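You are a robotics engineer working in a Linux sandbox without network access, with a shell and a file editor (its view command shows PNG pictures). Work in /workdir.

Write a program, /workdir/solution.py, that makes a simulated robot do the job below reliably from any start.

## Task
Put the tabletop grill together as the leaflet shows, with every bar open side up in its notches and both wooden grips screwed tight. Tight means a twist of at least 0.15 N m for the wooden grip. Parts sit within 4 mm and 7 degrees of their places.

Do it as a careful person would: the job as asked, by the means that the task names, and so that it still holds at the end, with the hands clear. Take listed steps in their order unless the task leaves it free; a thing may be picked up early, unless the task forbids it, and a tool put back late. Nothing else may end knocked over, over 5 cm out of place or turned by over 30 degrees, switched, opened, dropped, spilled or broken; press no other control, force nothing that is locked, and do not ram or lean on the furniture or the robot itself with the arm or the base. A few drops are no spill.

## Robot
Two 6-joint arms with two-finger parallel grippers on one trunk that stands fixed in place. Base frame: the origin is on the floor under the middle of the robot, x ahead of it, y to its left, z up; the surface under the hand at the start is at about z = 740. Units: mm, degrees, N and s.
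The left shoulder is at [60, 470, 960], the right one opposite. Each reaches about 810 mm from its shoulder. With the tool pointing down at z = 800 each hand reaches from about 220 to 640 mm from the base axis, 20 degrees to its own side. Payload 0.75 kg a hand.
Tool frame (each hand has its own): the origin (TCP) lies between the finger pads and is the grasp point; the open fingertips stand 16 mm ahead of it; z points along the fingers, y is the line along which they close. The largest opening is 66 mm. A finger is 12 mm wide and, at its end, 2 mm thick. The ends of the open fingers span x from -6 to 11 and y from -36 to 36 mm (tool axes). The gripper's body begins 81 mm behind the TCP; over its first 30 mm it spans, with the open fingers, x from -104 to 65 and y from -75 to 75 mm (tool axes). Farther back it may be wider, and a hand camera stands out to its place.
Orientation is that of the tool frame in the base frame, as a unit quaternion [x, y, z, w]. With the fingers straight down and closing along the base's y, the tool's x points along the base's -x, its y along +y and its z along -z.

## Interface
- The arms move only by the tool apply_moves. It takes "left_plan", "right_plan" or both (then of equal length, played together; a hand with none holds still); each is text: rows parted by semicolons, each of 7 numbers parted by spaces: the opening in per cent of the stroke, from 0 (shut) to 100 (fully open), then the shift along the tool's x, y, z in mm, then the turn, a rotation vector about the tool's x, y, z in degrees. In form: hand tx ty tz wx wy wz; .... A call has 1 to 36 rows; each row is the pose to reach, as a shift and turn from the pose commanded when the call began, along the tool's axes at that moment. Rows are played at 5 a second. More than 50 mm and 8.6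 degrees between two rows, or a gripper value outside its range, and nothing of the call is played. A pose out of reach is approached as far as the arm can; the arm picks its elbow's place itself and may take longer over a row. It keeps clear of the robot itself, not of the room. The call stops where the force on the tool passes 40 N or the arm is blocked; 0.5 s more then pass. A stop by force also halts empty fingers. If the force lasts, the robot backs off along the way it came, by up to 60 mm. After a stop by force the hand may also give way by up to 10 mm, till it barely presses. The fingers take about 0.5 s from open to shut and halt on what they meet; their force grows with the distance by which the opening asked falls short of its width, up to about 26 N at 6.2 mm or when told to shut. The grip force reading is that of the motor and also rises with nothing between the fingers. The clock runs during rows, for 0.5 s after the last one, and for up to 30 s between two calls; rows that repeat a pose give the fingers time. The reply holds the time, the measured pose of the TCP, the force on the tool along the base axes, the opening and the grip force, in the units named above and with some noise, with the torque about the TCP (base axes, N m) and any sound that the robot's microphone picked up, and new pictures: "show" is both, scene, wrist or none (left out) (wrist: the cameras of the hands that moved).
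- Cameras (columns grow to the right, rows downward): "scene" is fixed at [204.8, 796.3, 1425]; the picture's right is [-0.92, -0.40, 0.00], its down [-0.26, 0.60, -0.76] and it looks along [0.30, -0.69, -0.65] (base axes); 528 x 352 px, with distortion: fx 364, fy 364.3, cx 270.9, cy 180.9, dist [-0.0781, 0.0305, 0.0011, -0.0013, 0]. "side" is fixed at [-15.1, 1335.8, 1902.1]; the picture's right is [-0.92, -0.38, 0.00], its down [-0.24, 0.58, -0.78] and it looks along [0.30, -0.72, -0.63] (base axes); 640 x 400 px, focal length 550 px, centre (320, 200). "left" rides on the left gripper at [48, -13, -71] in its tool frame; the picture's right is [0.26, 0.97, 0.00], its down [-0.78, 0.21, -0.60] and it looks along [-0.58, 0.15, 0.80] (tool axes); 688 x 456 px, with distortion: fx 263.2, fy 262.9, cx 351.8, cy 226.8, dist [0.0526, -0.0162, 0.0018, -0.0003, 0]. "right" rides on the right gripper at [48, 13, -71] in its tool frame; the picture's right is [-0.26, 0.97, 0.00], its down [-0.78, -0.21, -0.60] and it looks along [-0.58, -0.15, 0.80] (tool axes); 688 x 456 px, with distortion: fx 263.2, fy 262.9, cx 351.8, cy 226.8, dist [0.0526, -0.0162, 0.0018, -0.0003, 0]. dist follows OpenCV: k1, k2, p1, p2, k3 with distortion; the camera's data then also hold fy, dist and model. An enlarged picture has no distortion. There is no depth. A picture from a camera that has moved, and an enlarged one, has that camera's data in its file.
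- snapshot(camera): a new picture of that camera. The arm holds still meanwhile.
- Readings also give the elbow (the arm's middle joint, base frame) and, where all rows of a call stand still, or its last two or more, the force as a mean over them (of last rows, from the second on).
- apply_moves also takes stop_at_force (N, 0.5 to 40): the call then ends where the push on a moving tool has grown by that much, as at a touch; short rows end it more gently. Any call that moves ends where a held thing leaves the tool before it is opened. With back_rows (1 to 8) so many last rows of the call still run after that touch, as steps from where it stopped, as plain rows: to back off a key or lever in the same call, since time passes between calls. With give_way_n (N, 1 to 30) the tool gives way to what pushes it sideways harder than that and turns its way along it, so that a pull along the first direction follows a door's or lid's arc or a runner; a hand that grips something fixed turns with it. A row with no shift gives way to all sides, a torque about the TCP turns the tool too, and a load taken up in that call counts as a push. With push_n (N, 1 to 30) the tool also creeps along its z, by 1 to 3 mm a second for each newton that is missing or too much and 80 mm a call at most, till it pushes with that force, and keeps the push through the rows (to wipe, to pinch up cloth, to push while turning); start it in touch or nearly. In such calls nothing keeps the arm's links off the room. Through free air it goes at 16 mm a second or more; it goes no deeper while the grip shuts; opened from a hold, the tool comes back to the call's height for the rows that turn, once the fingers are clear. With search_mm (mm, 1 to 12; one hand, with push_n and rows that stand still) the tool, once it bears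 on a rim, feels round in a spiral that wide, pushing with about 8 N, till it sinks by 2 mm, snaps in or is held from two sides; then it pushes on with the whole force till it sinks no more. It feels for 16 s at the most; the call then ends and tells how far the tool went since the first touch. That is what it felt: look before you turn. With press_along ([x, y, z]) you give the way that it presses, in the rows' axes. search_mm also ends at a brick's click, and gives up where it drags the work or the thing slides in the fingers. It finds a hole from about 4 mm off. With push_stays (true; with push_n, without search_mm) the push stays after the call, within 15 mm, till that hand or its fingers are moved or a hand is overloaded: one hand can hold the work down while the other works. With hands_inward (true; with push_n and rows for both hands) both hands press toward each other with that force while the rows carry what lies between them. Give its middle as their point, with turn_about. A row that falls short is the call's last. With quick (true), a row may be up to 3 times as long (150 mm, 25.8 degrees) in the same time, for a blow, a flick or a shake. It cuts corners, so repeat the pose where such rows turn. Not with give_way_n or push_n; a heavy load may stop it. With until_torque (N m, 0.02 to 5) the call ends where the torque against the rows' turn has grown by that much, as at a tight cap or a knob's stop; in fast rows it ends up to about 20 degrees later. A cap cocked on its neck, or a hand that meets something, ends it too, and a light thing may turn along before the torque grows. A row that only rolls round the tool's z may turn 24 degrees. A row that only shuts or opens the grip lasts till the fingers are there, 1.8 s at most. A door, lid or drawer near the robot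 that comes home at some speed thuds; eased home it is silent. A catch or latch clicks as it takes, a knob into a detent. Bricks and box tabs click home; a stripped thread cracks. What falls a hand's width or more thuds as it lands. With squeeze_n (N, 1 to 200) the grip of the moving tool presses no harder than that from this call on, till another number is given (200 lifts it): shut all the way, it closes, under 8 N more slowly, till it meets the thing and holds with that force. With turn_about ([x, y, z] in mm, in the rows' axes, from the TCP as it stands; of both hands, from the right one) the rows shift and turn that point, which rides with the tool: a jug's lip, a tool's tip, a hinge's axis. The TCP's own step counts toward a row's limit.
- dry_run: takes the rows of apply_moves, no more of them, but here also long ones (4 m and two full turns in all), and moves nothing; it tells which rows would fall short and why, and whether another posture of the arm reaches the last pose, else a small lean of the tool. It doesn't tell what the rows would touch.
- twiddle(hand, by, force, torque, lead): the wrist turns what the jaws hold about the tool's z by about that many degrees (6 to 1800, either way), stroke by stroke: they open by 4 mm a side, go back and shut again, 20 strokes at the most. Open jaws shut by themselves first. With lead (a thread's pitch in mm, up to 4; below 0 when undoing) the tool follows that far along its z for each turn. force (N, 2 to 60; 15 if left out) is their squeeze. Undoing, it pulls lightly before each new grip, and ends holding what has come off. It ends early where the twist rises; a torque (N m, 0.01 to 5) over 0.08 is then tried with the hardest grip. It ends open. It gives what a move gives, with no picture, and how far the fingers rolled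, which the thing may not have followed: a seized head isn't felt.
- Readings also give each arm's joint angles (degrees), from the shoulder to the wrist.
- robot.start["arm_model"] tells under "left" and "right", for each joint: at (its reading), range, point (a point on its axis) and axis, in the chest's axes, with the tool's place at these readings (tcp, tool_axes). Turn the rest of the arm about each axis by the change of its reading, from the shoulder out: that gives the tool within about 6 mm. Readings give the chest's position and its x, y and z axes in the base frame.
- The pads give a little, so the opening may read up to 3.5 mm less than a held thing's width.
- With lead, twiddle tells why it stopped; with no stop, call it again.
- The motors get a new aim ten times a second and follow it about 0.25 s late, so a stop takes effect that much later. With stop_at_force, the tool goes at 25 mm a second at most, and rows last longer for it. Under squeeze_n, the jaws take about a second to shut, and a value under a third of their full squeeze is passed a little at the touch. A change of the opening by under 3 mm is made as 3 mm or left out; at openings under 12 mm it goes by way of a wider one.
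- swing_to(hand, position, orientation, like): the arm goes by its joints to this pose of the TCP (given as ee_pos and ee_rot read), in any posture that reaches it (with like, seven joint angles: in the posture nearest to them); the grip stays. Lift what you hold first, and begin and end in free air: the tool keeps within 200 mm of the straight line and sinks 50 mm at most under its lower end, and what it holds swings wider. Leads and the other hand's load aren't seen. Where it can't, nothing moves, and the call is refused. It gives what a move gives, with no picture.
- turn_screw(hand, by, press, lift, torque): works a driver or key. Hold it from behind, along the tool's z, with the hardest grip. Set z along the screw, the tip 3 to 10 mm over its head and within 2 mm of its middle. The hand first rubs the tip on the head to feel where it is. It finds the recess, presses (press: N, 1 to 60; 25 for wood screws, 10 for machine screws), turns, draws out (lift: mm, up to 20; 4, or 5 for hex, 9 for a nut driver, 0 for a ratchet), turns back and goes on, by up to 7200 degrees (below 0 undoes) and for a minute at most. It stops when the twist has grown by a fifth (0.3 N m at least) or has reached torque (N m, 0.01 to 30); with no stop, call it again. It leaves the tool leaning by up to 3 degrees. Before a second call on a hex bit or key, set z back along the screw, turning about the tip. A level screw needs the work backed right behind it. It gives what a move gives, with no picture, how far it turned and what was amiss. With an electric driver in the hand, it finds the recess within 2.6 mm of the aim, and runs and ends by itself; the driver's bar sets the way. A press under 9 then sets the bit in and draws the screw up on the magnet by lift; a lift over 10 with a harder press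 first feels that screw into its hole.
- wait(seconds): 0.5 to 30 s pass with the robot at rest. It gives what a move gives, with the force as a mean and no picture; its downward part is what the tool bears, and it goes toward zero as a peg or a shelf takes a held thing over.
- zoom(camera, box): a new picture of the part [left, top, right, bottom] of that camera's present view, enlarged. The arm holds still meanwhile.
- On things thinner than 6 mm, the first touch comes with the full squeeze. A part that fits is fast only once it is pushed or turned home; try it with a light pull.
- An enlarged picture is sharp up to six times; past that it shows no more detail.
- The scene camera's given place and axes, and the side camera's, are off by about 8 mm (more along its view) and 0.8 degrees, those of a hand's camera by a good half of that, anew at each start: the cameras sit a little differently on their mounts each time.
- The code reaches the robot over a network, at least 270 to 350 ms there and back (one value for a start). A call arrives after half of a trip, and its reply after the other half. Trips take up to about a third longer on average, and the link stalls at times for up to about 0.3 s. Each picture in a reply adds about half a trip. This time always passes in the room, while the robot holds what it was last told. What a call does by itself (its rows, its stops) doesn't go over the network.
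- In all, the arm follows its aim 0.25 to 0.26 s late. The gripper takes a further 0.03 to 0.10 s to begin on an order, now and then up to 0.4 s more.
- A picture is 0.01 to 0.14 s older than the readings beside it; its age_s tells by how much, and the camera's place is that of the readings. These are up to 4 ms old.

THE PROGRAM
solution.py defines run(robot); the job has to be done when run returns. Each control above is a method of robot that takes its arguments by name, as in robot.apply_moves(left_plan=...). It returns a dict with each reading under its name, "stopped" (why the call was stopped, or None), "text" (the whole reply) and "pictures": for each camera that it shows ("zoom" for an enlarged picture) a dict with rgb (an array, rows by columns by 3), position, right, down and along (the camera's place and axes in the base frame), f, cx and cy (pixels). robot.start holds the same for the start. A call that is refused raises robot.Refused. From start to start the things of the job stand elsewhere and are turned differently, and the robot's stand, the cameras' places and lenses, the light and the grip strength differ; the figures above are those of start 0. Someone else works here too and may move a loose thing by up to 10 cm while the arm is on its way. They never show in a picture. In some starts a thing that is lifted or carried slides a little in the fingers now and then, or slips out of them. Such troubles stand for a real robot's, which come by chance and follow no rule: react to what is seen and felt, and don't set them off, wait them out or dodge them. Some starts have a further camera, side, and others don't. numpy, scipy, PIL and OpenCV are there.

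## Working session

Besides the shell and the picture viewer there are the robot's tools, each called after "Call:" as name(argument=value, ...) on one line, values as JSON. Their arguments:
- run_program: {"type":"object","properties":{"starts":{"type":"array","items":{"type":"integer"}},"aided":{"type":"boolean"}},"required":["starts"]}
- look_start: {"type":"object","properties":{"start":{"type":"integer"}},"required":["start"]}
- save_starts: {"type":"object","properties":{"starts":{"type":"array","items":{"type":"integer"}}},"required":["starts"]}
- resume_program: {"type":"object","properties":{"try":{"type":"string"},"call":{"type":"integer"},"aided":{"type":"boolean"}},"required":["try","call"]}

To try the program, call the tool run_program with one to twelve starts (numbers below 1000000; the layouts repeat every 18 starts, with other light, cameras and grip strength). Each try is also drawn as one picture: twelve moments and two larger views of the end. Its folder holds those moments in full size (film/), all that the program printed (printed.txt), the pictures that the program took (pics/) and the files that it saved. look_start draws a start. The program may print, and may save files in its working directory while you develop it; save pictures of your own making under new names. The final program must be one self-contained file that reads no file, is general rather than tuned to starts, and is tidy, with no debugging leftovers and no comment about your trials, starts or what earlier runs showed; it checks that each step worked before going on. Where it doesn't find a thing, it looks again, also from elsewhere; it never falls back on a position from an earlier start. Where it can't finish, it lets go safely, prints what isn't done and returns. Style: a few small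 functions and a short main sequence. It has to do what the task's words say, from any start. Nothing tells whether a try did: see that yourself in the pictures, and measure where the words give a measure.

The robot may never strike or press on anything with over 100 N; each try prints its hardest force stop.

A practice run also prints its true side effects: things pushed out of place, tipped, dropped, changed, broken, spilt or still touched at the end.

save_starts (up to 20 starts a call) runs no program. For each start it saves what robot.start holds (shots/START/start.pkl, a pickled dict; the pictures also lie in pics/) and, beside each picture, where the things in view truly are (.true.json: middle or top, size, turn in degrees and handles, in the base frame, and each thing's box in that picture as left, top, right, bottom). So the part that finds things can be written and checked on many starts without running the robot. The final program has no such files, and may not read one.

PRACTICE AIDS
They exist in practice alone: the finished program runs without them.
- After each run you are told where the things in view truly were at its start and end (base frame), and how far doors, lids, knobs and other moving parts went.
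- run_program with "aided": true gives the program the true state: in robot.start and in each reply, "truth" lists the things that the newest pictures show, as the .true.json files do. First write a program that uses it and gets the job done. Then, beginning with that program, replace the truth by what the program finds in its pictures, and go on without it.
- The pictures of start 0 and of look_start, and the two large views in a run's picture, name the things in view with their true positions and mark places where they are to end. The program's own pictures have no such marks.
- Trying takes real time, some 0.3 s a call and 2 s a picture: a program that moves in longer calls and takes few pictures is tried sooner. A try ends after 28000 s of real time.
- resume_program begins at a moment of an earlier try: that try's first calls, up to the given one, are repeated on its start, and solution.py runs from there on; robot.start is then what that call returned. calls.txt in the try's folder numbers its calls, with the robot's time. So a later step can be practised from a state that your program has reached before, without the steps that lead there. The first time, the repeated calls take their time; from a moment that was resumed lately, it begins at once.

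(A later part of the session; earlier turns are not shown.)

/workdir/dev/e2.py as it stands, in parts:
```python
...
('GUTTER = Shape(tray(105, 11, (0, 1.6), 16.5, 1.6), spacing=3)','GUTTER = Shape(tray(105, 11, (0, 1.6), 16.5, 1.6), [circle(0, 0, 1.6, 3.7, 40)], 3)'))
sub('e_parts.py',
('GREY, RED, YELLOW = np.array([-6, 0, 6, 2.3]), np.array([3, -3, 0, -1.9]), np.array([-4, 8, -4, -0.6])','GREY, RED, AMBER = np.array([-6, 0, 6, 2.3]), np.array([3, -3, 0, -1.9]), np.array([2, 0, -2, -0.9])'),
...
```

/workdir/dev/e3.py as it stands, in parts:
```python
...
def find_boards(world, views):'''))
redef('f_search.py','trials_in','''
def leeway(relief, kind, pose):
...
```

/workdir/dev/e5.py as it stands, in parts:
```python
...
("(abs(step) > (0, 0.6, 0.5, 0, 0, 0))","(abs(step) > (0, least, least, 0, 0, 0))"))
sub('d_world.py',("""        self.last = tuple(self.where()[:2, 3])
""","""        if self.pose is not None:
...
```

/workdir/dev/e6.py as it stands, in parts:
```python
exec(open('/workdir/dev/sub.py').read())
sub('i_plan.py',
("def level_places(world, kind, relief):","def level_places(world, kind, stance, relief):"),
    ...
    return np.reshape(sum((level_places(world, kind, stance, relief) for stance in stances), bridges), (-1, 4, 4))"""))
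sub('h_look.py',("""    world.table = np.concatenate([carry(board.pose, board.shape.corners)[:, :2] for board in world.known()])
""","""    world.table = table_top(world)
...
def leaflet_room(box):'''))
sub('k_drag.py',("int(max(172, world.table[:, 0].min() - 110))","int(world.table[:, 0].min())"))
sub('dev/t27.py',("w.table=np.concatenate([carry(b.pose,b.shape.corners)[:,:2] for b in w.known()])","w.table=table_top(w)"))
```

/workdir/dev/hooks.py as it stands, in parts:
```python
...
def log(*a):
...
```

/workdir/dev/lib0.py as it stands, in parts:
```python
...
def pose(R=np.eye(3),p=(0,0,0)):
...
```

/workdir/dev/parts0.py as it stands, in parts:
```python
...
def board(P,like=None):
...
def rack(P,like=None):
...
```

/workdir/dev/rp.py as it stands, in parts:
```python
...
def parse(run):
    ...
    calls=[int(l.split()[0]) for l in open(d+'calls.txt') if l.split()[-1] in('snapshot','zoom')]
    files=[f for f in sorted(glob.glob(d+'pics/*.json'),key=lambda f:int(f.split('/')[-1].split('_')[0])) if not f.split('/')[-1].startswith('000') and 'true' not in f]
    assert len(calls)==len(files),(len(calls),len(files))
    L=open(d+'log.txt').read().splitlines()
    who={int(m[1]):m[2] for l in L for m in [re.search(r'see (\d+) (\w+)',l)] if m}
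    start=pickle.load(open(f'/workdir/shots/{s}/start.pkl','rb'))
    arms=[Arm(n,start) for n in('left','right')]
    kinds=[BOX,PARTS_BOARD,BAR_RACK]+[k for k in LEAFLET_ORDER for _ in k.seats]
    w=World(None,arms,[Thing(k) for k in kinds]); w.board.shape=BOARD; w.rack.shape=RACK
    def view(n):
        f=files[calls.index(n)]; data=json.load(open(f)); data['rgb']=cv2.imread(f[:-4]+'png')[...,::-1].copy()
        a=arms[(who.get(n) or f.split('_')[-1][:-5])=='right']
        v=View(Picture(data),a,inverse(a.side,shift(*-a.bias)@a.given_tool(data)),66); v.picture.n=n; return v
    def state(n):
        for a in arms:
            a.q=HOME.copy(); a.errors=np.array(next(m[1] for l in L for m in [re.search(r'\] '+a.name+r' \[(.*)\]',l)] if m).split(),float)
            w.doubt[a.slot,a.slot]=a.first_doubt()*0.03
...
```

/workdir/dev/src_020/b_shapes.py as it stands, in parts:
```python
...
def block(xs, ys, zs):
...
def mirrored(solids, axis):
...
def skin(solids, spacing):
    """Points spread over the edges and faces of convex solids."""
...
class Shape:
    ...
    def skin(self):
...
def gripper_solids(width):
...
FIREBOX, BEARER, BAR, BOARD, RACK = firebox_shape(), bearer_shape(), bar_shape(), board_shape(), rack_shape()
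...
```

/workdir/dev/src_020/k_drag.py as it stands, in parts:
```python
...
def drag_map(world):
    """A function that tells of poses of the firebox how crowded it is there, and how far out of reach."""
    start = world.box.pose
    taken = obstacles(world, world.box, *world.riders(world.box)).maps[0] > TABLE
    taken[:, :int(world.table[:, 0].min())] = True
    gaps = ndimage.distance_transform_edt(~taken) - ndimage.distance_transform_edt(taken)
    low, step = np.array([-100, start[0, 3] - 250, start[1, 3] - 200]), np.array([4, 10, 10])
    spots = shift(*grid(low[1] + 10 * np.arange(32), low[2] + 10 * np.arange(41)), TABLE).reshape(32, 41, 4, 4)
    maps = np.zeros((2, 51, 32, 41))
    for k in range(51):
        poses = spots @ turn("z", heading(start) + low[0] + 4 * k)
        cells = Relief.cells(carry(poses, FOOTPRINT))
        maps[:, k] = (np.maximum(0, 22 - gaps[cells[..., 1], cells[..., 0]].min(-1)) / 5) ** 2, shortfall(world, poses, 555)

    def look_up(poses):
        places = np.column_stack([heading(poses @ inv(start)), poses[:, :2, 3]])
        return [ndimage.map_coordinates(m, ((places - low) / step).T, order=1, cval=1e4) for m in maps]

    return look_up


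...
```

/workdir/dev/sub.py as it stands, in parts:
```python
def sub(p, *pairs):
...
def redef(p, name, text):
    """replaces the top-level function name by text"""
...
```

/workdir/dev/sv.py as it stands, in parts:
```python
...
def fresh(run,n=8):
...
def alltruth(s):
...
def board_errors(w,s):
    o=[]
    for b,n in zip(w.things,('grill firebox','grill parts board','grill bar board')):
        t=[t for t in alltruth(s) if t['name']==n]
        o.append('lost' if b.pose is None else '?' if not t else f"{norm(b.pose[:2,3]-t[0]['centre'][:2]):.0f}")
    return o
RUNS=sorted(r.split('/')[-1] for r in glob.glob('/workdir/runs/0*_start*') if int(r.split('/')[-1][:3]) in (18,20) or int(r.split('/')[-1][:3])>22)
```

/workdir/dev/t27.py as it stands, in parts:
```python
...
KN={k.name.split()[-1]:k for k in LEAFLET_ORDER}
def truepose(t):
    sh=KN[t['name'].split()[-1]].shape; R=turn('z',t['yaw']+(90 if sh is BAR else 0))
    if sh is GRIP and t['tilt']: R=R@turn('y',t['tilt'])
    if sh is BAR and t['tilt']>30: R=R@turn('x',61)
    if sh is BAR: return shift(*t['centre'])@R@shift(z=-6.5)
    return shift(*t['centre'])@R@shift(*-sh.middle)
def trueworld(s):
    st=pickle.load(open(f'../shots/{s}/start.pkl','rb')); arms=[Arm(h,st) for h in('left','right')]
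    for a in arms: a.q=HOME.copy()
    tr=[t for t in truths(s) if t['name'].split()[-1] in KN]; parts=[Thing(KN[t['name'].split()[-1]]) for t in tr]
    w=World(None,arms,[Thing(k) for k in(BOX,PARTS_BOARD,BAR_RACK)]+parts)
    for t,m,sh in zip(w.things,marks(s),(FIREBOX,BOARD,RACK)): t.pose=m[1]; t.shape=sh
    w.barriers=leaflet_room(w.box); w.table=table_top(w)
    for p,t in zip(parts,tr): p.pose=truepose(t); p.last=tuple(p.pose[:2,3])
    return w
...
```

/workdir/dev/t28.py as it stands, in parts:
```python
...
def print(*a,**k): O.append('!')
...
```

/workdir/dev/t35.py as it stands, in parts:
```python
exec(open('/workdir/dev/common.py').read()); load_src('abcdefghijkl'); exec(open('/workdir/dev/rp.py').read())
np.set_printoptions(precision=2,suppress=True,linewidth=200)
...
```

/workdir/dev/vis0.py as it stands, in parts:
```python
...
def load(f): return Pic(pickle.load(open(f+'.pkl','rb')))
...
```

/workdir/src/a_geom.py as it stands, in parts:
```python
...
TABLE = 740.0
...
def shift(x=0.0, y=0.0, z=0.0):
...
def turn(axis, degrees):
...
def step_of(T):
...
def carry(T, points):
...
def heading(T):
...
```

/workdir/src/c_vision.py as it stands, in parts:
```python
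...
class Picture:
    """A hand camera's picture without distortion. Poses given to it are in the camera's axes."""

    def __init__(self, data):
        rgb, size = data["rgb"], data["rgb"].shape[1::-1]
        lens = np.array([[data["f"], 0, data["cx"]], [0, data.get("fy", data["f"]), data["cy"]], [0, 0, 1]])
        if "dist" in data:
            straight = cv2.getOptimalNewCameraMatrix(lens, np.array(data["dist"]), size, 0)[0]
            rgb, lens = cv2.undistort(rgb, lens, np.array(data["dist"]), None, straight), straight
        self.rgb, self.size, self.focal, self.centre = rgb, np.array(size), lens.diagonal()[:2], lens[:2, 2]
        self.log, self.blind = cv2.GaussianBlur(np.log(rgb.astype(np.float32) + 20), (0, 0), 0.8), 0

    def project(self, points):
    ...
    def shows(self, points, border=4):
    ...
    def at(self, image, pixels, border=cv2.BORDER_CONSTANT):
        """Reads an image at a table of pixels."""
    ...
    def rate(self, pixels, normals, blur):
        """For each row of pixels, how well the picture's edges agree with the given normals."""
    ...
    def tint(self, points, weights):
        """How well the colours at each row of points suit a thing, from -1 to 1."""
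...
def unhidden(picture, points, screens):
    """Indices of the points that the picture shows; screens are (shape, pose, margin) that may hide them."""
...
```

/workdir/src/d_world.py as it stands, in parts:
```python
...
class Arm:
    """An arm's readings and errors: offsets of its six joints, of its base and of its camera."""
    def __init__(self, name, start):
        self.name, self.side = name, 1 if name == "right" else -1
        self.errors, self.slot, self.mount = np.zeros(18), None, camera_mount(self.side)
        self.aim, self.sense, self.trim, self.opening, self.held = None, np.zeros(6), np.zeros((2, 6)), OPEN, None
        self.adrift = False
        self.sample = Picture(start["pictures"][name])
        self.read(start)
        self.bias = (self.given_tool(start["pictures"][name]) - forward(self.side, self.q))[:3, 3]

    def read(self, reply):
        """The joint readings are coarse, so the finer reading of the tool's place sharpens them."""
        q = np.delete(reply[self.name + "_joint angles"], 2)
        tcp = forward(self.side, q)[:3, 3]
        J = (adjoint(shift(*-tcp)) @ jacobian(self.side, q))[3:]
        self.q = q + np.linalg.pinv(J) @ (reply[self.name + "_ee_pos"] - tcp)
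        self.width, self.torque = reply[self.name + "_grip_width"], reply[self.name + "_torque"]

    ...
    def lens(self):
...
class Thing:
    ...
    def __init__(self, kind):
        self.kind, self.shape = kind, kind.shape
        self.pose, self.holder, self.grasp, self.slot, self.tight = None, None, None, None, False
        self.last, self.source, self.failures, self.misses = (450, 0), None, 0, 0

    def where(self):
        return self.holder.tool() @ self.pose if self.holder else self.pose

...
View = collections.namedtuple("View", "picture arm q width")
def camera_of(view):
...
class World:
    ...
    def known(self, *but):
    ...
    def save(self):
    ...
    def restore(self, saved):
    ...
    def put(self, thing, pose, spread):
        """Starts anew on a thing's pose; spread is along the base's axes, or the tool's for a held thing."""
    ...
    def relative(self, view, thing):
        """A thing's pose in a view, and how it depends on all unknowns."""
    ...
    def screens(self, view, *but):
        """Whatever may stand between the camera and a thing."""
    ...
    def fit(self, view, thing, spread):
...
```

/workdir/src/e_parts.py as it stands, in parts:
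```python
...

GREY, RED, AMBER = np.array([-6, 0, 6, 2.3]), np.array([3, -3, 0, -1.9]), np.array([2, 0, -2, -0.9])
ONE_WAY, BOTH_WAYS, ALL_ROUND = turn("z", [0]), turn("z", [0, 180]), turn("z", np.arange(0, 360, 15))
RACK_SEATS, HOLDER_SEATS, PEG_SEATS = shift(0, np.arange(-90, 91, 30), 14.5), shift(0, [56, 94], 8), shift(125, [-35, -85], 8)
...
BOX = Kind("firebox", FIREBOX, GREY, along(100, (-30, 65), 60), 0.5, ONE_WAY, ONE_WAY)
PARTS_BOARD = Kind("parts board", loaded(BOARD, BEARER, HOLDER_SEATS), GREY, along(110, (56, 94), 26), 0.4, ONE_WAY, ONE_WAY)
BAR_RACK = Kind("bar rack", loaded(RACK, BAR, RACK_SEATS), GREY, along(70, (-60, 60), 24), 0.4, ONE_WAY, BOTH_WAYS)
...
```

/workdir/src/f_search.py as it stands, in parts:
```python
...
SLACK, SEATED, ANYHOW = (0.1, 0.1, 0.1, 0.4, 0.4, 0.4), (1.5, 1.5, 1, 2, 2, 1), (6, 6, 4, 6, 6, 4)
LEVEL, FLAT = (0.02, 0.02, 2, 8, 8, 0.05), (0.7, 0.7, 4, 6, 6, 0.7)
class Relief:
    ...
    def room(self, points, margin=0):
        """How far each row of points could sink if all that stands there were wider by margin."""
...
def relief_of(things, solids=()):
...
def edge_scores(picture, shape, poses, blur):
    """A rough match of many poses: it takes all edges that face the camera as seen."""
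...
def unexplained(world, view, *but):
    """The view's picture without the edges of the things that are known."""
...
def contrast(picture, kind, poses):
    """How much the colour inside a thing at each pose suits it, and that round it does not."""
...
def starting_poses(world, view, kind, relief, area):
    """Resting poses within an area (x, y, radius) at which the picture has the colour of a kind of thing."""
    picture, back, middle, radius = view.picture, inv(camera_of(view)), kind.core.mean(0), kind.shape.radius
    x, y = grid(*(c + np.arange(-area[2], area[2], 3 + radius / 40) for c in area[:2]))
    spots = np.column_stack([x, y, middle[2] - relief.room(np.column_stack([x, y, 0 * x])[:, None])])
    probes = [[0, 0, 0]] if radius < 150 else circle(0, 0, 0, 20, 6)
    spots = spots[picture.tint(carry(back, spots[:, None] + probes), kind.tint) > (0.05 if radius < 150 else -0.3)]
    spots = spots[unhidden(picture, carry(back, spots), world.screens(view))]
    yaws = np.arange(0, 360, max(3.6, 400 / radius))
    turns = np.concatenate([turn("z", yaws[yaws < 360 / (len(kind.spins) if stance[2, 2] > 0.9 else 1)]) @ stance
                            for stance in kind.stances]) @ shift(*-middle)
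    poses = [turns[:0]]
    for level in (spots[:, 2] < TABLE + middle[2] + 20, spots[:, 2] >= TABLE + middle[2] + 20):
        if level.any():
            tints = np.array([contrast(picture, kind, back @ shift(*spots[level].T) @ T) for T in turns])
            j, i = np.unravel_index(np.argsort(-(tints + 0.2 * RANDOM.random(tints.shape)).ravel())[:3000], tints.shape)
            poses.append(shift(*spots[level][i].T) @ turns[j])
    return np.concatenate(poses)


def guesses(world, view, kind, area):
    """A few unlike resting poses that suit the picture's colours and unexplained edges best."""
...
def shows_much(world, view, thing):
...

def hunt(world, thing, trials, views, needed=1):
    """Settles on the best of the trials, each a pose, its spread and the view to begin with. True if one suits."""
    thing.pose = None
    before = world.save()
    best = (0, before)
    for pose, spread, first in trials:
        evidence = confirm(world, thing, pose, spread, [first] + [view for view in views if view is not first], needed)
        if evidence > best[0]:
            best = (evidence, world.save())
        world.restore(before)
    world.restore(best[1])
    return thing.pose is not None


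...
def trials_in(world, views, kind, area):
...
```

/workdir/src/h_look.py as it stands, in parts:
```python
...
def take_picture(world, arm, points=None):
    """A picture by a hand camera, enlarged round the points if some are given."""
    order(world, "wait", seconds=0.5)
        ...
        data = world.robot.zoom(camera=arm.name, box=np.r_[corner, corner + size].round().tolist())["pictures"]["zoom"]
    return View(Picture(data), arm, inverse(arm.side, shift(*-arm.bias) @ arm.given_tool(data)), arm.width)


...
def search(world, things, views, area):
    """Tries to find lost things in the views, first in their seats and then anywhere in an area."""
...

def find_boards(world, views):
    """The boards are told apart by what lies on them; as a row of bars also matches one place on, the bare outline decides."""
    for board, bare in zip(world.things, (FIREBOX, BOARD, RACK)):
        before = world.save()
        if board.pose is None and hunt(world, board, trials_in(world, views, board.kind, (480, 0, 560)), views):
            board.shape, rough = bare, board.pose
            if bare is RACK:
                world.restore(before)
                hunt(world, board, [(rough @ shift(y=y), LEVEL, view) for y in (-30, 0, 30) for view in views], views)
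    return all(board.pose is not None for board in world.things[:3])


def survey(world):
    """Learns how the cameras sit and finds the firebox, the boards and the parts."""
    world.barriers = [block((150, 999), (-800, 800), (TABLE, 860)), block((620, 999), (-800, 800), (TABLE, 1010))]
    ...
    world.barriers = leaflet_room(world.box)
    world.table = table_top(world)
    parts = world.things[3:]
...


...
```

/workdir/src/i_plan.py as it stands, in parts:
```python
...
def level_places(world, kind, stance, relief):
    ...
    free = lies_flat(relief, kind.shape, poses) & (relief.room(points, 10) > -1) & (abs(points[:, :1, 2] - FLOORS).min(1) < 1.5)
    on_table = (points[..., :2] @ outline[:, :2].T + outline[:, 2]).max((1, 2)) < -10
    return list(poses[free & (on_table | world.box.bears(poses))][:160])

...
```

View /workdir/pics/m.png

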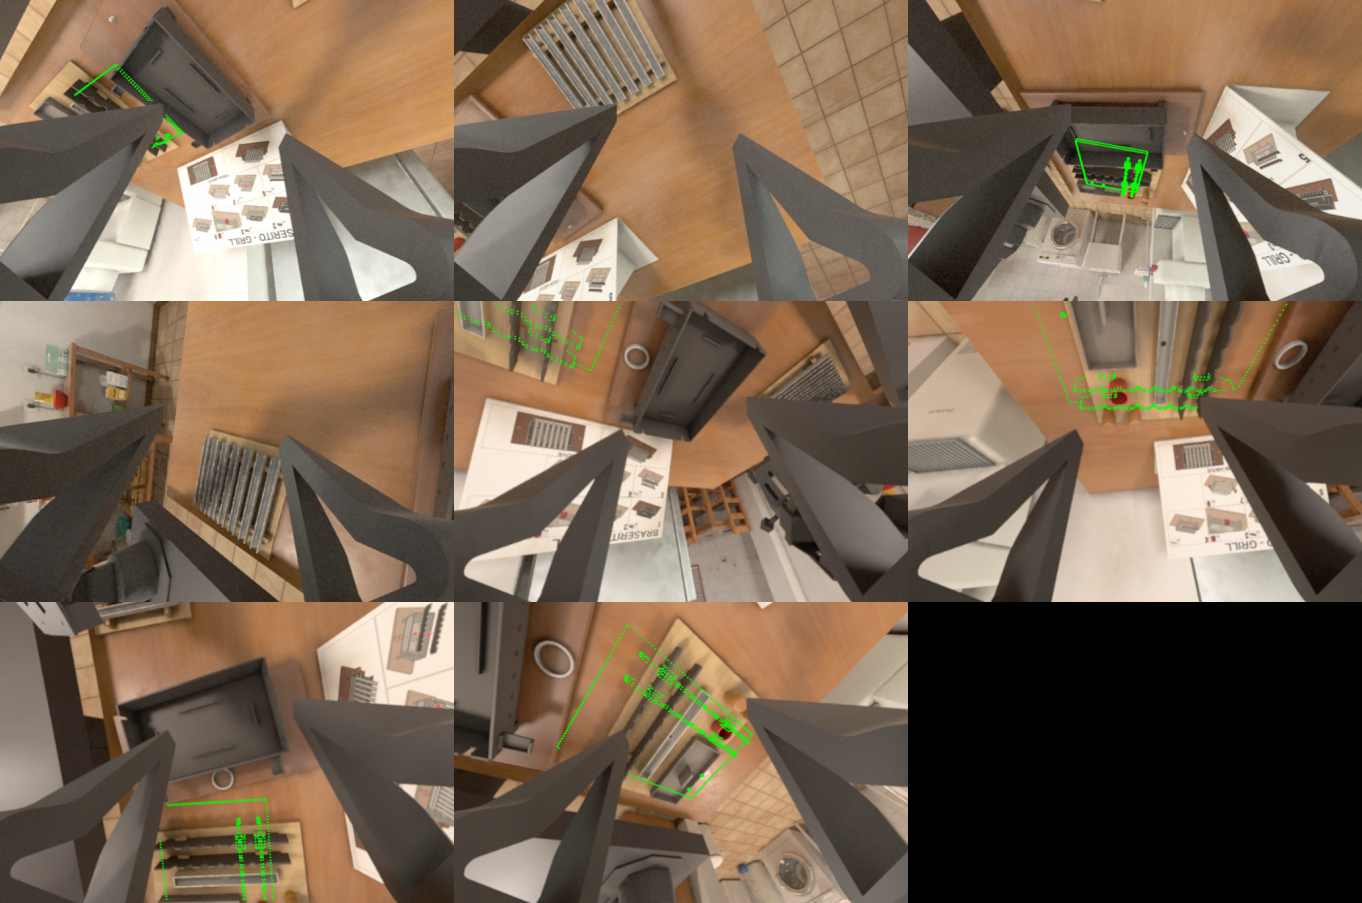

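```bash
cd /workdir/dev; cat > t42.py <<'E'
exec(open('sv.py').read())
w,views,s=fresh('020_start42'); tr=[t for t in alltruth(s) if t['name']=='grill parts board'][0]; print(tr['centre'],tr['yaw'])
hunt(w,w.box,trials_in(w,views,BOX,(480,0,560)),views)
b=w.board; T=shift(*tr['centre'][:2],TABLE)@turn('z',tr['yaw']+90)
for v in views[4:]:
    b.pose=None
    g=guesses(w,v,b.kind,(480,0,560)); print([(round(float(sc),2),p[:2,3].round().tolist(),round(heading(p))) for sc,p in g])
    P=starting_poses(w,v,b.kind,relief_of([]),(480,0,560)); d=step_of(inv(T)@P); e=norm(d[:,3:],axis=1)+3*abs(d[:,2]); print('  nearest start',len(P),np.sort(e)[:5], 'x range',np.percentile(P[:,0,3],[10,50,90]))
    w.put(b,T,LEVEL); f=w.fit(v,b,SLACK); M=w.relative(v,b)[0]
    print('  ',shows_much(w,v,b),f and (f.count,round(f.quality,2),v.picture.tint(carry(f.pose,b.kind.core)[None],GREY),contrast(v.picture,b.kind,f.pose[None]),step_of(inv(M)@f.pose),[edge_scores(v.picture,b.shape,f.pose[None],k) for k in(1,2.5)]))
E
python3 t42.py
```

```text
[407.0, -352.0, 750.0] -92.0
[(0.39, [812.0, -339.0], -6), (0.37, [819.0, -341.0], -8), (0.37, [812.0, -216.0], 177)]
  nearest start 3000 [338.72 339.62 345.39 345.83 345.91] x range [ 692.66  849.25 1030.65]
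   True (235, np.float32(0.85), array([0.08]), array([0.33]), array([-0.01,  0.01,  0.09,  0.61,  2.02,  0.02]), [array([0.26]), array([0.16])])
[(0.47, [810.0, -238.0], -175), (0.43, [815.0, -387.0], 5), (0.42, [813.0, -232.0], -178)]
  nearest start 3000 [301.52 310.42 322.98 337.67 340.04] x range [748.7  881.68 952.24]
   True (307, np.float32(0.7), array([-0.13]), array([-0.01]), array([-0.04,  0.  ,  0.05,  0.38,  1.35,  0.49]), [array([0.26]), array([0.17])])
[(0.25, [-47.0, 14.0], -90), (0.2, [-40.0, 11.0], -88), (0.2, [53.0, -112.0], -39)]
  nearest start 3000 [263.95 264.09 264.9  266.19 268.36] x range [-34.84  91.07 568.13]
   True (464, np.float32(0.65), array([-0.16]), array([0.01]), array([ 0.01, -0.03,  0.11,  0.07,  2.42, -0.09]), [array([0.41]), array([0.27])])
[(0.32, [114.0, -476.0], 102), (0.31, [107.0, -499.0], 97), (0.28, [67.0, -458.0], 17)]
  nearest start 3000 [227.79 302.54 331.43 339.34 352.23] x range [-60.94  23.58  86.61]
   True (430, np.float32(0.7), array([-0.05]), array([0.06]), array([-0.01, -0.03,  0.11,  0.37,  2.34, -0.06]), [array([0.39]), array([0.27])])
```

```bash
cd /workdir/dev; cat > t43.py <<'E'
exec(open('sv.py').read())
from collections import defaultdict
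FP=skin(gripper_solids(66)[:2],4); FP=np.array([(x,s*y,z) for s in(1,-1) for x,y,z in [(4,33,8),(4,33,0),(8,34.5,-10),(8,35.5,-20),(12,38,-30),(12,46,-25),(14,50,-35),(4,35,-28)]])
for run in RUNS:
    L=open(f'../runs/{run}/log.txt').read()
    if 'FOUND' not in L: continue
    w,views,s=fresh(run); import re
    for m in re.finditer(r'FOUND [a-z]+(\d+) c=\[(.*?)\] yaw=(\S+) tilt=(\S+)',L):
        t=w.things[int(m[1])]; sh=(FIREBOX,BOARD,RACK)[int(m[1])] if int(m[1])<3 else t.shape; t.shape=sh
        if float(m[4])<10: t.pose=shift(*map(float,m[2].split()))@turn('z',float(m[3]))@shift(*-sh.middle)
    if s==42:
        w.board.pose=shift(407,-352,TABLE)@turn('z',-2)
        for t,S in zip(w.things[6:8],HOLDER_SEATS): t.pose=w.board.pose@S
    for a in w.arms: a.errors=np.array(re.search(r'\] '+a.name+r' \[(.*)\]',L)[1].split(),float)
    for a in w.arms:
        C=defaultdict(list)
        for v in views:
            if v.arm is not a: continue
            pic=v.picture; P=carry(inv(a.lens()),FP); C['fing']+=list(pic.at(pic.log,pic.project(P[pic.shows(P)])[None])[0])
            for t in w.known():
                core=t.kind.core if t not in(w.board,w.rack) else block((-100,0,100),(-108,108),[8])
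                P=carry(w.relative(v,t)[0],core); k=unhidden(pic,P,w.screens(v,t))
                if len(k) and norm(P[0])<650: C[t.kind.name.split()[-1]]+=list(pic.at(pic.log,pic.project(P[k])[None])[0])
        f=np.median(C['fing'],0); br=lambda n:(np.median(np.array(C[n])@[1,0,-1]) if C[n] else np.nan)
        print(f"{s} {a.name[0]} lum {np.exp(f[1])-20:3.0f} RG {f[0]-f[1]:5.2f}",*[f"{n[:4]} {br(n):5.2f}" for n in('fing','firebox','bearer','bar','pan','gutter','board','rack','grip','cup')],flush=True)
E
python3 t43.py
```

```text
19 l lum  37 RG  0.13 fing  0.17 fire  0.21 bear   nan bar  0.16 pan   nan gutt   nan boar   nan rack  0.67 grip   nan cup   nan
19 r lum  41 RG  0.06 fing  0.15 fire  0.18 bear  0.33 bar  0.12 pan  0.28 gutt  0.24 boar  0.69 rack   nan grip  1.00 cup  1.22
21 l lum  48 RG  0.07 fing  0.16 fire  0.14 bear  0.22 bar  0.11 pan   nan gutt   nan boar  0.66 rack  0.61 grip   nan cup   nan
21 r lum  54 RG  0.13 fing  0.19 fire  0.20 bear  0.34 bar   nan pan  0.27 gutt   nan boar  0.64 rack   nan grip  1.08 cup  1.42
27 l lum  41 RG -0.03 fing -0.01 fire  0.02 bear  0.09 bar -0.10 pan   nan gutt   nan boar   nan rack  0.43 grip   nan cup   nan
27 r lum  45 RG  0.07 fing  0.10 fire  0.10 bear  0.29 bar  0.11 pan  0.25 gutt  0.19 boar  0.61 rack  0.47 grip  0.88 cup  1.24
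30 l lum  49 RG  0.07 fing  0.06 fire  0.06 bear  0.15 bar  0.00 pan  0.12 gutt  0.18 boar  0.42 rack  0.55 grip  0.79 cup   nan
30 r lum  43 RG  0.05 fing  0.08 fire  0.10 bear  0.24 bar  0.14 pan  0.17 gutt  0.10 boar  0.54 rack   nan grip  0.85 cup  1.14
34 l lum  44 RG  0.09 fing  0.11 fire  0.10 bear  0.12 bar  0.05 pan   nan gutt   nan boar   nan rack  0.56 grip   nan cup   nan
34 r lum  43 RG -0.03 fing -0.05 fire -0.04 bear  0.11 bar -0.05 pan  0.05 gutt   nan boar  0.37 rack   nan grip  0.72 cup  1.08
36 l lum  47 RG  0.06 fing  0.07 fire  0.08 bear  0.29 bar  0.03 pan  0.22 gutt   nan boar  0.53 rack  0.56 grip   nan cup   nan
36 r lum  57 RG  0.01 fing  0.04 fire  0.09 bear  0.24 bar  0.02 pan  0.14 gutt   nan boar  0.51 rack   nan grip  0.84 cup  1.19
39 l lum  50 RG -0.01 fing -0.03 fire -0.00 bear  0.11 bar -0.06 pan   nan gutt  0.09 boar  0.45 rack  0.46 grip   nan cup   nan
39 r lum  37 RG -0.02 fing -0.03 fire -0.05 bear  0.14 bar   nan pan  0.09 gutt -0.03 boar  0.41 rack   nan grip  0.80 cup  1.14
40 l lum  58 RG  0.06 fing  0.16 fire  0.19 bear  0.28 bar  0.18 pan   nan gutt  0.32 boar   nan rack  0.67 grip   nan cup   nan
40 r lum  54 RG  0.07 fing  0.18 fire  0.17 bear  0.28 bar  0.16 pan  0.25 gutt  0.20 boar  0.61 rack   nan grip  0.99 cup  1.19
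41 l lum  48 RG  0.05 fing  0.12 fire  0.12 bear  0.18 bar  0.09 pan  0.19 gutt  0.21 boar  0.61 rack  0.58 grip  0.91 cup   nan
41 r lum  36 RG  0.10 fing  0.18 fire  0.13 bear  0.31 bar   nan pan  0.23 gutt  0.20 boar  0.68 rack   nan grip  0.93 cup  1.22
42 l lum  46 RG  0.07 fing  0.18 fire  0.18 bear  0.35 bar   nan pan  0.20 gutt  0.23 boar   nan rack   nan grip   nan cup   nan
42 r lum  36 RG  0.14 fing  0.23 fire  0.22 bear  0.38 bar   nan pan  0.31 gutt  0.27 boar  0.71 rack   nan grip  0.99 cup  1.33
43 l lum  41 RG  0.02 fing -0.00 fire  0.04 bear  0.06 bar  0.01 pan  0.02 gutt  0.09 boar  0.57 rack  0.48 grip  0.80 cup   nan
43 r lum  46 RG -0.01 fing  0.03 fire  0.06 bear  0.15 bar   nan pan  0.11 gutt  0.12 boar  0.55 rack  0.32 grip  0.81 cup  1.12
46 l lum  52 RG  0.04 fing  0.12 fire  0.13 bear  0.25 bar  0.11 pan  0.22 gutt  0.22 boar   nan rack  0.61 grip   nan cup   nan
46 r lum  42 RG  0.08 fing  0.10 fire  0.11 bear  0.26 bar   nan pan  0.18 gutt  0.11 boar  0.54 rack   nan grip  0.91 cup  1.24
49 l lum  45 RG  0.07 fing  0.06 fire  0.05 bear   nan bar  0.05 pan   nan gutt   nan boar   nan rack  0.46 grip   nan cup   nan
49 r lum  37 RG  0.09 fing  0.19 fire  0.16 bear  0.30 bar  0.18 pan  0.24 gutt  0.20 boar  0.64 rack  0.55 grip  0.97 cup  1.19
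51 l lum  49 RG  0.02 fing  0.08 fire  0.07 bear  0.11 bar  0.02 pan   nan gutt   nan boar   nan rack  0.54 grip   nan cup   nan
51 r lum  38 RG  0.12 fing  0.14 fire  0.13 bear  0.28 bar  0.13 pan  0.20 gutt  0.16 boar  0.60 rack   nan grip  1.00 cup  1.29
53 l lum  58 RG  0.02 fing  0.02 fire  0.06 bear  0.16 bar  0.08 pan  0.10 gutt  0.13 boar  0.57 rack  0.53 grip  0.82 cup  1.22
53 r lum  40 RG  0.04 fing  0.05 fire  0.03 bear  0.21 bar   nan pan  0.14 gutt  0.06 boar  0.50 rack   nan grip  0.82 cup  1.08
```

```bash
cd /workdir; cat > /tmp/p3.py <<'E'
exec(open('/workdir/dev/sub.py').read())
sub('c_vision.py',
('''without distortion. Poses given''','''without distortion or colour cast. Poses given'''),
("def __init__(self, data):","def __init__(self, data, cast=0):"),
("np.log(rgb.astype(np.float32) + 20), (0, 0), 0.8), 0","np.log(rgb.astype(np.float32) + 20) - cast, (0, 0), 0.8), 0"))
sub('d_world.py',
("""        self.read(start)
""","""        self.cast = self.colour_cast()
        self.read(start)
"""),
("""    def read(self, reply):""",'''    def colour_cast(self):
        """The fingers serve as a grey card."""
        spots = np.concatenate(mirrored([np.linspace((4, 34, 4), (12, 44, -32), 20)], 1))
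        colour = np.median(self.sample.at(self.sample.log, self.sample.project(carry(inv(self.mount), spots))[None])[0], 0)
        return colour - colour.mean()

    def read(self, reply):'''))
sub('e_parts.py',("np.array([-6, 0, 6, 2.3]), np.array([3, -3, 0, -1.9]), np.array([2, 0, -2, -0.9])","np.array([-6, 0, 6, 1.8]), np.array([3, -3, 0, -1.7]), np.array([2, 0, -2, -0.7])"))
sub('h_look.py',("View(Picture(data), arm,","View(Picture(data, arm.cast), arm,"))
sub('f_search.py',
("    spots = np.column_stack([x, y, middle[2] - relief.room(np.column_stack([x, y, 0 * x])[:, None])])\n",
 "    spots = np.column_stack([x, y, middle[2] - relief.room(np.column_stack([x, y, 0 * x])[:, None])])[(x > 185) & (x < 850)]\n"))
sub('dev/sv.py',("View(Picture(data),a","View(Picture(data,a.cast),a"))
sub('dev/rp.py',("View(Picture(data),a","View(Picture(data,a.cast),a"))
E
python3 /tmp/p3.py; cd dev; cat > t44.py <<'E'
exec(open('sv.py').read())
for run in RUNS:
    s=int(run.split('start')[1]); start=pickle.load(open(f'/workdir/shots/{s}/start.pkl','rb'))
    print(s,*[f"{a.name[0]} {a.cast[0]-a.cast[2]:5.2f} {a.cast[0]-a.cast[1]:5.2f}" for a in[Arm(h,start) for h in('left','right')]],end=' | ')
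E
python3 t44.py; echo; python3 t42.py
```

```text
19 l  0.20  0.09 r  0.31  0.18 | 21 l  0.18  0.10 r  0.25  0.13 | 27 l  0.00 -0.01 r  0.15  0.07 | 30 l  0.09  0.05 r  0.13  0.07 | 34 l  0.12  0.09 r -0.06 -0.04 | 36 l  0.11  0.06 r  0.11  0.05 | 38 l  0.08  0.05 r  0.10  0.04 | 39 l  0.05  0.02 r -0.00  0.00 | 40 l  0.18  0.09 r  0.15  0.07 | 41 l  0.19  0.08 r  0.21  0.10 | 42 l  0.21  0.10 r  0.27  0.15 | 43 l  0.02  0.02 r  0.00 -0.02 | 44 l  0.17  0.08 r  0.14  0.05 | 46 l  0.19  0.08 r  0.13  0.05 | 49 l  0.12  0.07 r  0.17  0.08 | 50 l  0.17  0.09 r  0.16  0.08 | 51 l  0.12  0.04 r  0.18  0.08 | 53 l  0.04  0.03 r  0.10  0.04 | 
[407.0, -352.0, 750.0] -92.0
[(0.43, [814.0, -172.0], 171), (0.42, [821.0, -166.0], 168), (0.36, [825.0, -275.0], 168)]
  nearest start 3000 [301.99 337.03 337.67 338.01 338.28] x range [645.72 755.37 854.04]
   True (235, np.float32(0.84), array([0.46]), array([0.71]), array([ 0.  ,  0.02,  0.38, -0.96,  2.42, -0.1 ]), [array([0.26]), array([0.16])])
[(0.51, [809.0, -237.0], -175), (0.47, [796.0, -238.0], -174), (0.47, [811.0, -386.0], 4)]
  nearest start 3000 [ 10.71  38.41 232.38 239.61 251.48] x range [589.82 735.97 858.36]
   True (306, np.float32(0.71), array([0.7]), array([0.76]), array([-0.02,  0.01,  0.34, -1.35,  1.75,  0.15]), [array([0.26]), array([0.17])])
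[(0.78, [406.0, -349.0], -2), (0.59, [411.0, -200.0], 178), (0.47, [409.0, -348.0], 1)]
  nearest start 3000 [ 7.2  10.35 10.41 10.71 12.54] x range [247.61 573.27 794.23]
   True (466, np.float32(0.65), array([0.93]), array([1.]), array([ 0.02, -0.02,  0.45, -0.98,  2.77, -0.16]), [array([0.4]), array([0.27])])
[(0.71, [408.0, -351.0], 0), (0.43, [362.0, -349.0], -2), (0.39, [387.0, -351.0], -1)]
  nearest start 3000 [ 7.2  10.35 10.71 12.54 13.58] x range [252.7  373.35 446.41]
   True (427, np.float32(0.69), array([0.8]), array([0.84]), array([-0.  , -0.02,  0.4 , -1.26,  2.65, -0.12]), [array([0.39]), array([0.27])])
```

```bash
cd /workdir; cat > /tmp/p4.py <<'E'
exec(open('/workdir/dev/sub.py').read())
sub('f_search.py',
('''def hunt(world, thing, trials, views, needed=1):''','''def hunt(world, thing, trials, views, needed=1, least=0):'''),
("    best = (0, before)\n","    best = (least, before)\n"))
redef('h_look.py','find_boards','''
def find_boards(world, views):
    """The boards are told apart by what lies on them; as a row of bars also matches one place on, the bare outline decides."""
    for board, bare in ((world.box, FIREBOX), (world.rack, RACK), (world.board, BOARD)):
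        before = world.save()
        if board.pose is None and hunt(world, board, trials_in(world, views, board.kind, (500, 0, 560)), views, least=250):
            board.shape, rough = bare, board.pose
            if bare is not FIREBOX:
                board.kind = board.kind._replace(shape=bare, tint=ANY_COLOUR)
            if bare is RACK:
                world.restore(before)
                hunt(world, board, [(rough @ shift(y=y), LEVEL, view) for y in (-30, 0, 30) for view in views], views)
    return all(board.pose is not None for board in world.things[:3])
''')
sub('e_parts.py',("ONE_WAY, BOTH_WAYS, ALL_ROUND =","ANY_COLOUR = np.array([0, 0, 0, 0.5])\nONE_WAY, BOTH_WAYS, ALL_ROUND ="))
redef('h_look.py','table_top','''
def table_top(world, views):
    """Points that are surely on the table: under the boards, and from there to its near edge, where that shows."""
    corners = np.concatenate([carry(board.pose, board.shape.corners)[:, :2] for board in world.known()])
    xs, scores = corners[:, 0].min() - np.arange(0, 160, 2), 0
    for view in views:
        picture, back = unexplained(world, view), inv(camera_of(view))
        points = carry(back, block(xs, np.arange(-550, 551, 10), [TABLE])).reshape(len(xs), -1, 3)
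        normals = picture.normals(points, back[:3, 1]) * picture.shows(points)[..., None]
        scores = scores + picture.rate(picture.project(points), normals, 1.5)
    world.scores=(xs,scores)
    edge = xs[np.argmax(scores > max(0.25, 0.8 * scores.max()))]
    return np.concatenate([corners, np.column_stack([np.full(len(corners), edge), corners[:, 1]])])
''')
sub('h_look.py',("world.table = table_top(world)","world.table = table_top(world, views)"))
E
python3 /tmp/p4.py; cd dev; cat > t39.py <<'E'
exec(open('sv.py').read()); import resource
_c=confirm; EV=[]
def confirm(w,t,pose,*a):
    e=_c(w,t,pose,*a); EV.append((t.kind.name[:5],round(e),t.pose[:2,3])); return e
R=sys.argv[1:]
if R[0] in '01': R=RUNS[int(R[0])::2]
for run in R:
    t0=time.time(); w,views,s=fresh(run); EV.clear(); find_boards(w,views); o=[]
    for n,b in zip(('fireb','parts','bar r'),w.things):
        good=[e[1] for e in EV if e[0]==n and b.pose is not None and norm(e[2]-b.pose[:2,3])<15]; bad=[e[1] for e in EV if e[0]==n and (b.pose is None or norm(e[2]-b.pose[:2,3])>=40)]
        o.append(f"{max(good,default=0)}x{sum(g>250 for g in good)}/{max(bad,default=0)}")
    T=table_top(w,views); xs,sc=w.scores; pk=[k for k in range(1,len(xs)-1) if sc[k-1]<sc[k]>sc[k+1]]; pk.sort(key=lambda k:-sc[k])
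    print(s,s%18,board_errors(w,s),round(time.time()-t0),'s',resource.getrusage(0).ru_maxrss>>10,'MB',*o,'corner',round(xs[0]),'edge',round(T[:,0].min()),[(round(xs[k]),round(float(sc[k]),2)) for k in pk[:3]],flush=True)
E
export OMP_NUM_THREADS=1 OPENBLAS_NUM_THREADS=1; python3 t39.py 0 > /tmp/a0.txt 2>&1 & python3 t39.py 1 > /tmp/a1.txt 2>&1; wait; cat /tmp/a0.txt /tmp/a1.txt
```

```text
19 1 ['5', '5', '5'] 36 s 270 MB 1320x9/0 400x5/249 1648x25/0 corner 235 edge 225 [(187, 1.94), (223, 1.71), (135, 1.28)]
27 9 ['2', '?', '3'] 38 s 294 MB 1331x6/0 433x1/0 2034x14/258 corner 228 edge 192 [(192, 1.67), (140, 1.03), (216, 0.75)]
34 16 ['2', '3', '?'] 34 s 294 MB 1592x8/0 628x3/439 1654x24/0 corner 243 edge 195 [(193, 1.55), (143, 1.06), (163, 0.66)]
38 2 ['3', '5', '2'] 29 s 297 MB 1216x10/0 1045x10/626 1514x22/0 corner 284 edge 240 [(238, 1.26), (138, 0.6), (210, 0.45)]
40 4 ['3', '3', '4'] 37 s 297 MB 1259x11/0 702x5/337 1498x23/0 corner 194 edge 188 [(188, 1.61), (140, 0.53), (54, 0.32)]
42 6 ['2', '3', '1'] 40 s 297 MB 1187x11/0 564x5/479 1337x15/147 corner 211 edge 191 [(189, 1.45), (141, 0.67), (61, 0.53)]
44 8 ['3', '3', '3'] 39 s 297 MB 1586x13/0 882x4/268 1428x28/0 corner 292 edge 244 [(242, 1.36), (142, 0.8), (168, 0.69)]
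49 13 ['1', '1', '1'] 40 s 297 MB 1516x11/0 456x5/435 1698x16/236 corner 210 edge 194 [(192, 1.67), (144, 0.8), (168, 0.45)]
51 15 ['2', '2', '2'] 32 s 297 MB 1206x9/0 772x6/0 1072x3/193 corner 284 edge 244 [(244, 1.7), (144, 0.88), (168, 0.48)]
21 3 ['5', '5', '4'] 33 s 266 MB 1527x8/0 1093x10/616 1269x17/150 corner 380 edge 348 [(346, 1.58), (276, 0.67), (370, 0.29)]
30 12 ['6', '7', '?'] 34 s 294 MB 1277x10/0 649x2/0 1522x5/0 corner 236 edge 198 [(196, 0.98), (144, 0.7), (156, 0.66)]
36 0 ['3', '3', '?'] 34 s 295 MB 1432x12/0 1089x11/668 1935x25/0 corner 325 edge 295 [(293, 1.92), (197, 0.51), (263, 0.43)]
39 3 ['2', '2', '2'] 35 s 295 MB 1442x12/0 1113x9/0 1067x4/0 corner 378 edge 344 [(344, 2.2), (258, 0.35), (310, 0.17)]
41 5 ['2', '2', '?'] 38 s 297 MB 1258x7/0 963x9/0 1398x25/164 corner 243 edge 191 [(189, 1.55), (143, 0.82), (137, 0.81)]
43 7 ['3', '2', '?'] 38 s 297 MB 1277x10/0 960x8/575 1171x21/0 corner 224 edge 190 [(188, 1.5), (140, 1.01), (164, 0.31)]
46 10 ['3', '?', '2'] 40 s 297 MB 1445x12/0 935x8/435 1723x22/247 corner 384 edge 344 [(342, 1.27), (240, 0.27), (304, 0.22)]
50 14 ['5', '3', '?'] 40 s 301 MB 943x10/0 640x3/487 1779x23/0 corner 252 edge 236 [(234, 0.86), (136, 0.78), (156, 0.38)]
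53 17 ['5', '5', '?'] 36 s 301 MB 1240x9/0 945x7/436 959x4/157 corner 273 edge 237 [(235, 1.42), (147, 0.81), (137, 0.78)]
```

```bash
cd /workdir; cat > /tmp/p5.py <<'E'
exec(open('/workdir/dev/sub.py').read())
redef('h_look.py','find_boards','''
def find_boards(world, views):
    """The boards are told apart by what lies on them. That also matches one place on, or turned, so the bare outline decides."""
    mix_ups = {world.rack: (RACK, shift(y=[-30, 0, 30])),
               world.board: (BOARD, [*shift(y=[-38, 0, 38]), *shift(y=[112, 150, 188]) @ turn("z", 180)])}
    for board in (world.box, world.rack, world.board):
        before, kind = world.save(), board.kind
        if board.pose is None and hunt(world, board, trials_in(world, views, kind, (500, 0, 560)), views, least=200):
            if board in mix_ups:
                bare, steps = mix_ups[board]
                trials = [(board.pose @ step, LEVEL, view) for view in views if shows_much(world, view, board) for step in steps]
                world.restore(before)
                board.kind = kind._replace(shape=bare, tint=ANY_COLOUR)
                if not hunt(world, board, trials, views):
                    board.kind = kind
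    return all(board.pose is not None for board in world.things[:3])
''')
sub('d_world.py',
("""        self.kind, self.shape = kind, kind.shape
        self.pose, self.holder, self.grasp, self.slot, self.tight = None, None, None, None, False
""","""        self.kind, self.pose, self.holder, self.grasp, self.slot, self.tight = kind, None, None, None, None, False
"""),
("""    def where(self):""","""    @property
    def shape(self):
        return self.kind.shape

    def where(self):"""))
sub('dev/rp.py',("w.board.shape=BOARD; w.rack.shape=RACK","w.board.kind=PARTS_BOARD._replace(shape=BOARD,tint=ANY_COLOUR); w.rack.kind=BAR_RACK._replace(shape=RACK,tint=ANY_COLOUR)"))
sub('dev/t27.py',("t.pose=m[1]; t.shape=sh","t.pose=m[1]; t.kind=t.kind._replace(shape=sh)"),
("w.table=table_top(w)","c=np.concatenate([carry(b.pose,b.shape.corners)[:,:2] for b in w.things[:3]]); w.table=np.concatenate([c,c*(0,1)+(EDGE[s%18],0)])"),
("def truepose","EDGE={0:295,1:190,2:240,3:346,4:190,5:191,6:191,7:190,8:244,9:192,10:344,11:190,12:196,13:194,14:236,15:244,16:195,17:237}\ndef truepose"))
sub('k_drag.py',("taken[:, :int(world.table[:, 0].min())] = True","taken[:, :int(world.table[:, 0].min()) - 15] = True"))
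sub('i_plan.py',(".max((1, 2)) < -10",".max((1, 2)) < -25"))
sub('dev/t39.py',("EV.append((t.kind.name[:5],","EV.append((t.kind.name[:5] if t.shape in (FIREBOX,BOARD,RACK) else '',"))
E
python3 /tmp/p5.py; cd dev; export OMP_NUM_THREADS=1 OPENBLAS_NUM_THREADS=1; python3 t39.py 0 > /tmp/a0.txt 2>&1 & python3 t39.py 1 > /tmp/a1.txt 2>&1; wait; cat /tmp/a0.txt /tmp/a1.txt | cut -c1-110; sed -i '/world.scores=/d' ../src/h_look.py
```

```text
19 1 ['5', '4', '6'] 33 s 268 MB 1320x9/0 210x0/0 500x8/0 corner 236 edge 224 [(188, 1.95), (222, 1.71), (136,
27 9 ['3', '?', '3'] 38 s 295 MB 1308x6/0 255x4/0 469x10/290 corner 228 edge 194 [(192, 1.65), (142, 1.02), (2
34 16 ['2', '4', '?'] 28 s 295 MB 1587x7/615 391x10/175 378x4/0 corner 243 edge 195 [(193, 1.51), (143, 1.05),
38 2 ['3', '5', '2'] 25 s 296 MB 1221x10/0 409x11/256 286x5/0 corner 285 edge 239 [(239, 1.34), (137, 0.65), (
40 4 ['4', '4', '4'] 28 s 296 MB 1266x11/0 359x11/82 271x4/0 corner 195 edge 189 [(189, 1.58), (141, 0.53), (5
42 6 ['2', '1', '2'] 30 s 296 MB 1185x10/0 332x10/121 444x4/0 corner 211 edge 191 [(189, 1.6), (141, 0.73), (6
44 8 ['5', '5', '5'] 32 s 296 MB 1571x14/0 427x11/207 283x5/0 corner 293 edge 245 [(243, 1.27), (143, 0.83), (
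49 13 ['0', '1', '1'] 31 s 296 MB 1511x11/0 222x0/99 466x7/239 corner 210 edge 194 [(192, 1.67), (146, 0.79), 
51 15 ['1', '2', '3'] 26 s 296 MB 1205x9/0 332x6/125 250x0/0 corner 283 edge 243 [(243, 1.7), (143, 0.83), (16
21 3 ['5', '5', '4'] 33 s 264 MB 1527x8/0 588x14/207 305x6/143 corner 380 edge 348 [(346, 1.59), (276, 0.66), 
30 12 ['6', '6', '?'] 33 s 294 MB 1250x9/0 452x9/0 267x4/0 corner 235 edge 197 [(195, 0.93), (141, 0.68), (155
36 0 ['2', '1', '?'] 31 s 295 MB 1436x11/0 709x13/178 358x8/0 corner 325 edge 295 [(293, 2.16), (197, 0.5), (2
39 3 ['2', '2', '2'] 30 s 295 MB 1445x12/0 616x14/131 214x0/0 corner 378 edge 346 [(344, 2.21), (258, 0.36), (
41 5 ['2', '2', '?'] 29 s 296 MB 1266x6/0 473x14/153 264x5/0 corner 244 edge 192 [(190, 1.5), (144, 0.81), (13
43 7 ['3', '3', '?'] 28 s 300 MB 1290x8/0 471x10/87 274x4/0 corner 224 edge 190 [(188, 1.48), (140, 0.99), (21
46 10 ['6', '?', '6'] 34 s 300 MB 1453x12/0 573x12/177 350x8/0 corner 384 edge 344 [(342, 1.09), (240, 0.28), 
50 14 ['6', '5', '?'] 30 s 300 MB 942x9/0 199x0/127 544x9/0 corner 251 edge 235 [(233, 0.84), (135, 0.76), (15
53 17 ['5', '6', '?'] 31 s 300 MB 1257x9/0 436x7/154 212x0/157 corner 272 edge 236 [(234, 1.44), (146, 0.78), 
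```

```bash
cd /workdir/dev; export OMP_NUM_THREADS=1 OPENBLAS_NUM_THREADS=1; python3 t28.py pa 0 1 2 3 4 5 6 7 8 > /tmp/a0.txt 2>&1 & python3 t28.py pb 9 10 11 12 13 14 15 16 17 > /tmp/a1.txt 2>&1; wait; cat /tmp/a0.txt /tmp/a1.txt
```

```text
Still running in the background as job /tmp/bash_jobs.1000/a5a71624ca3e (pid 25303).
```

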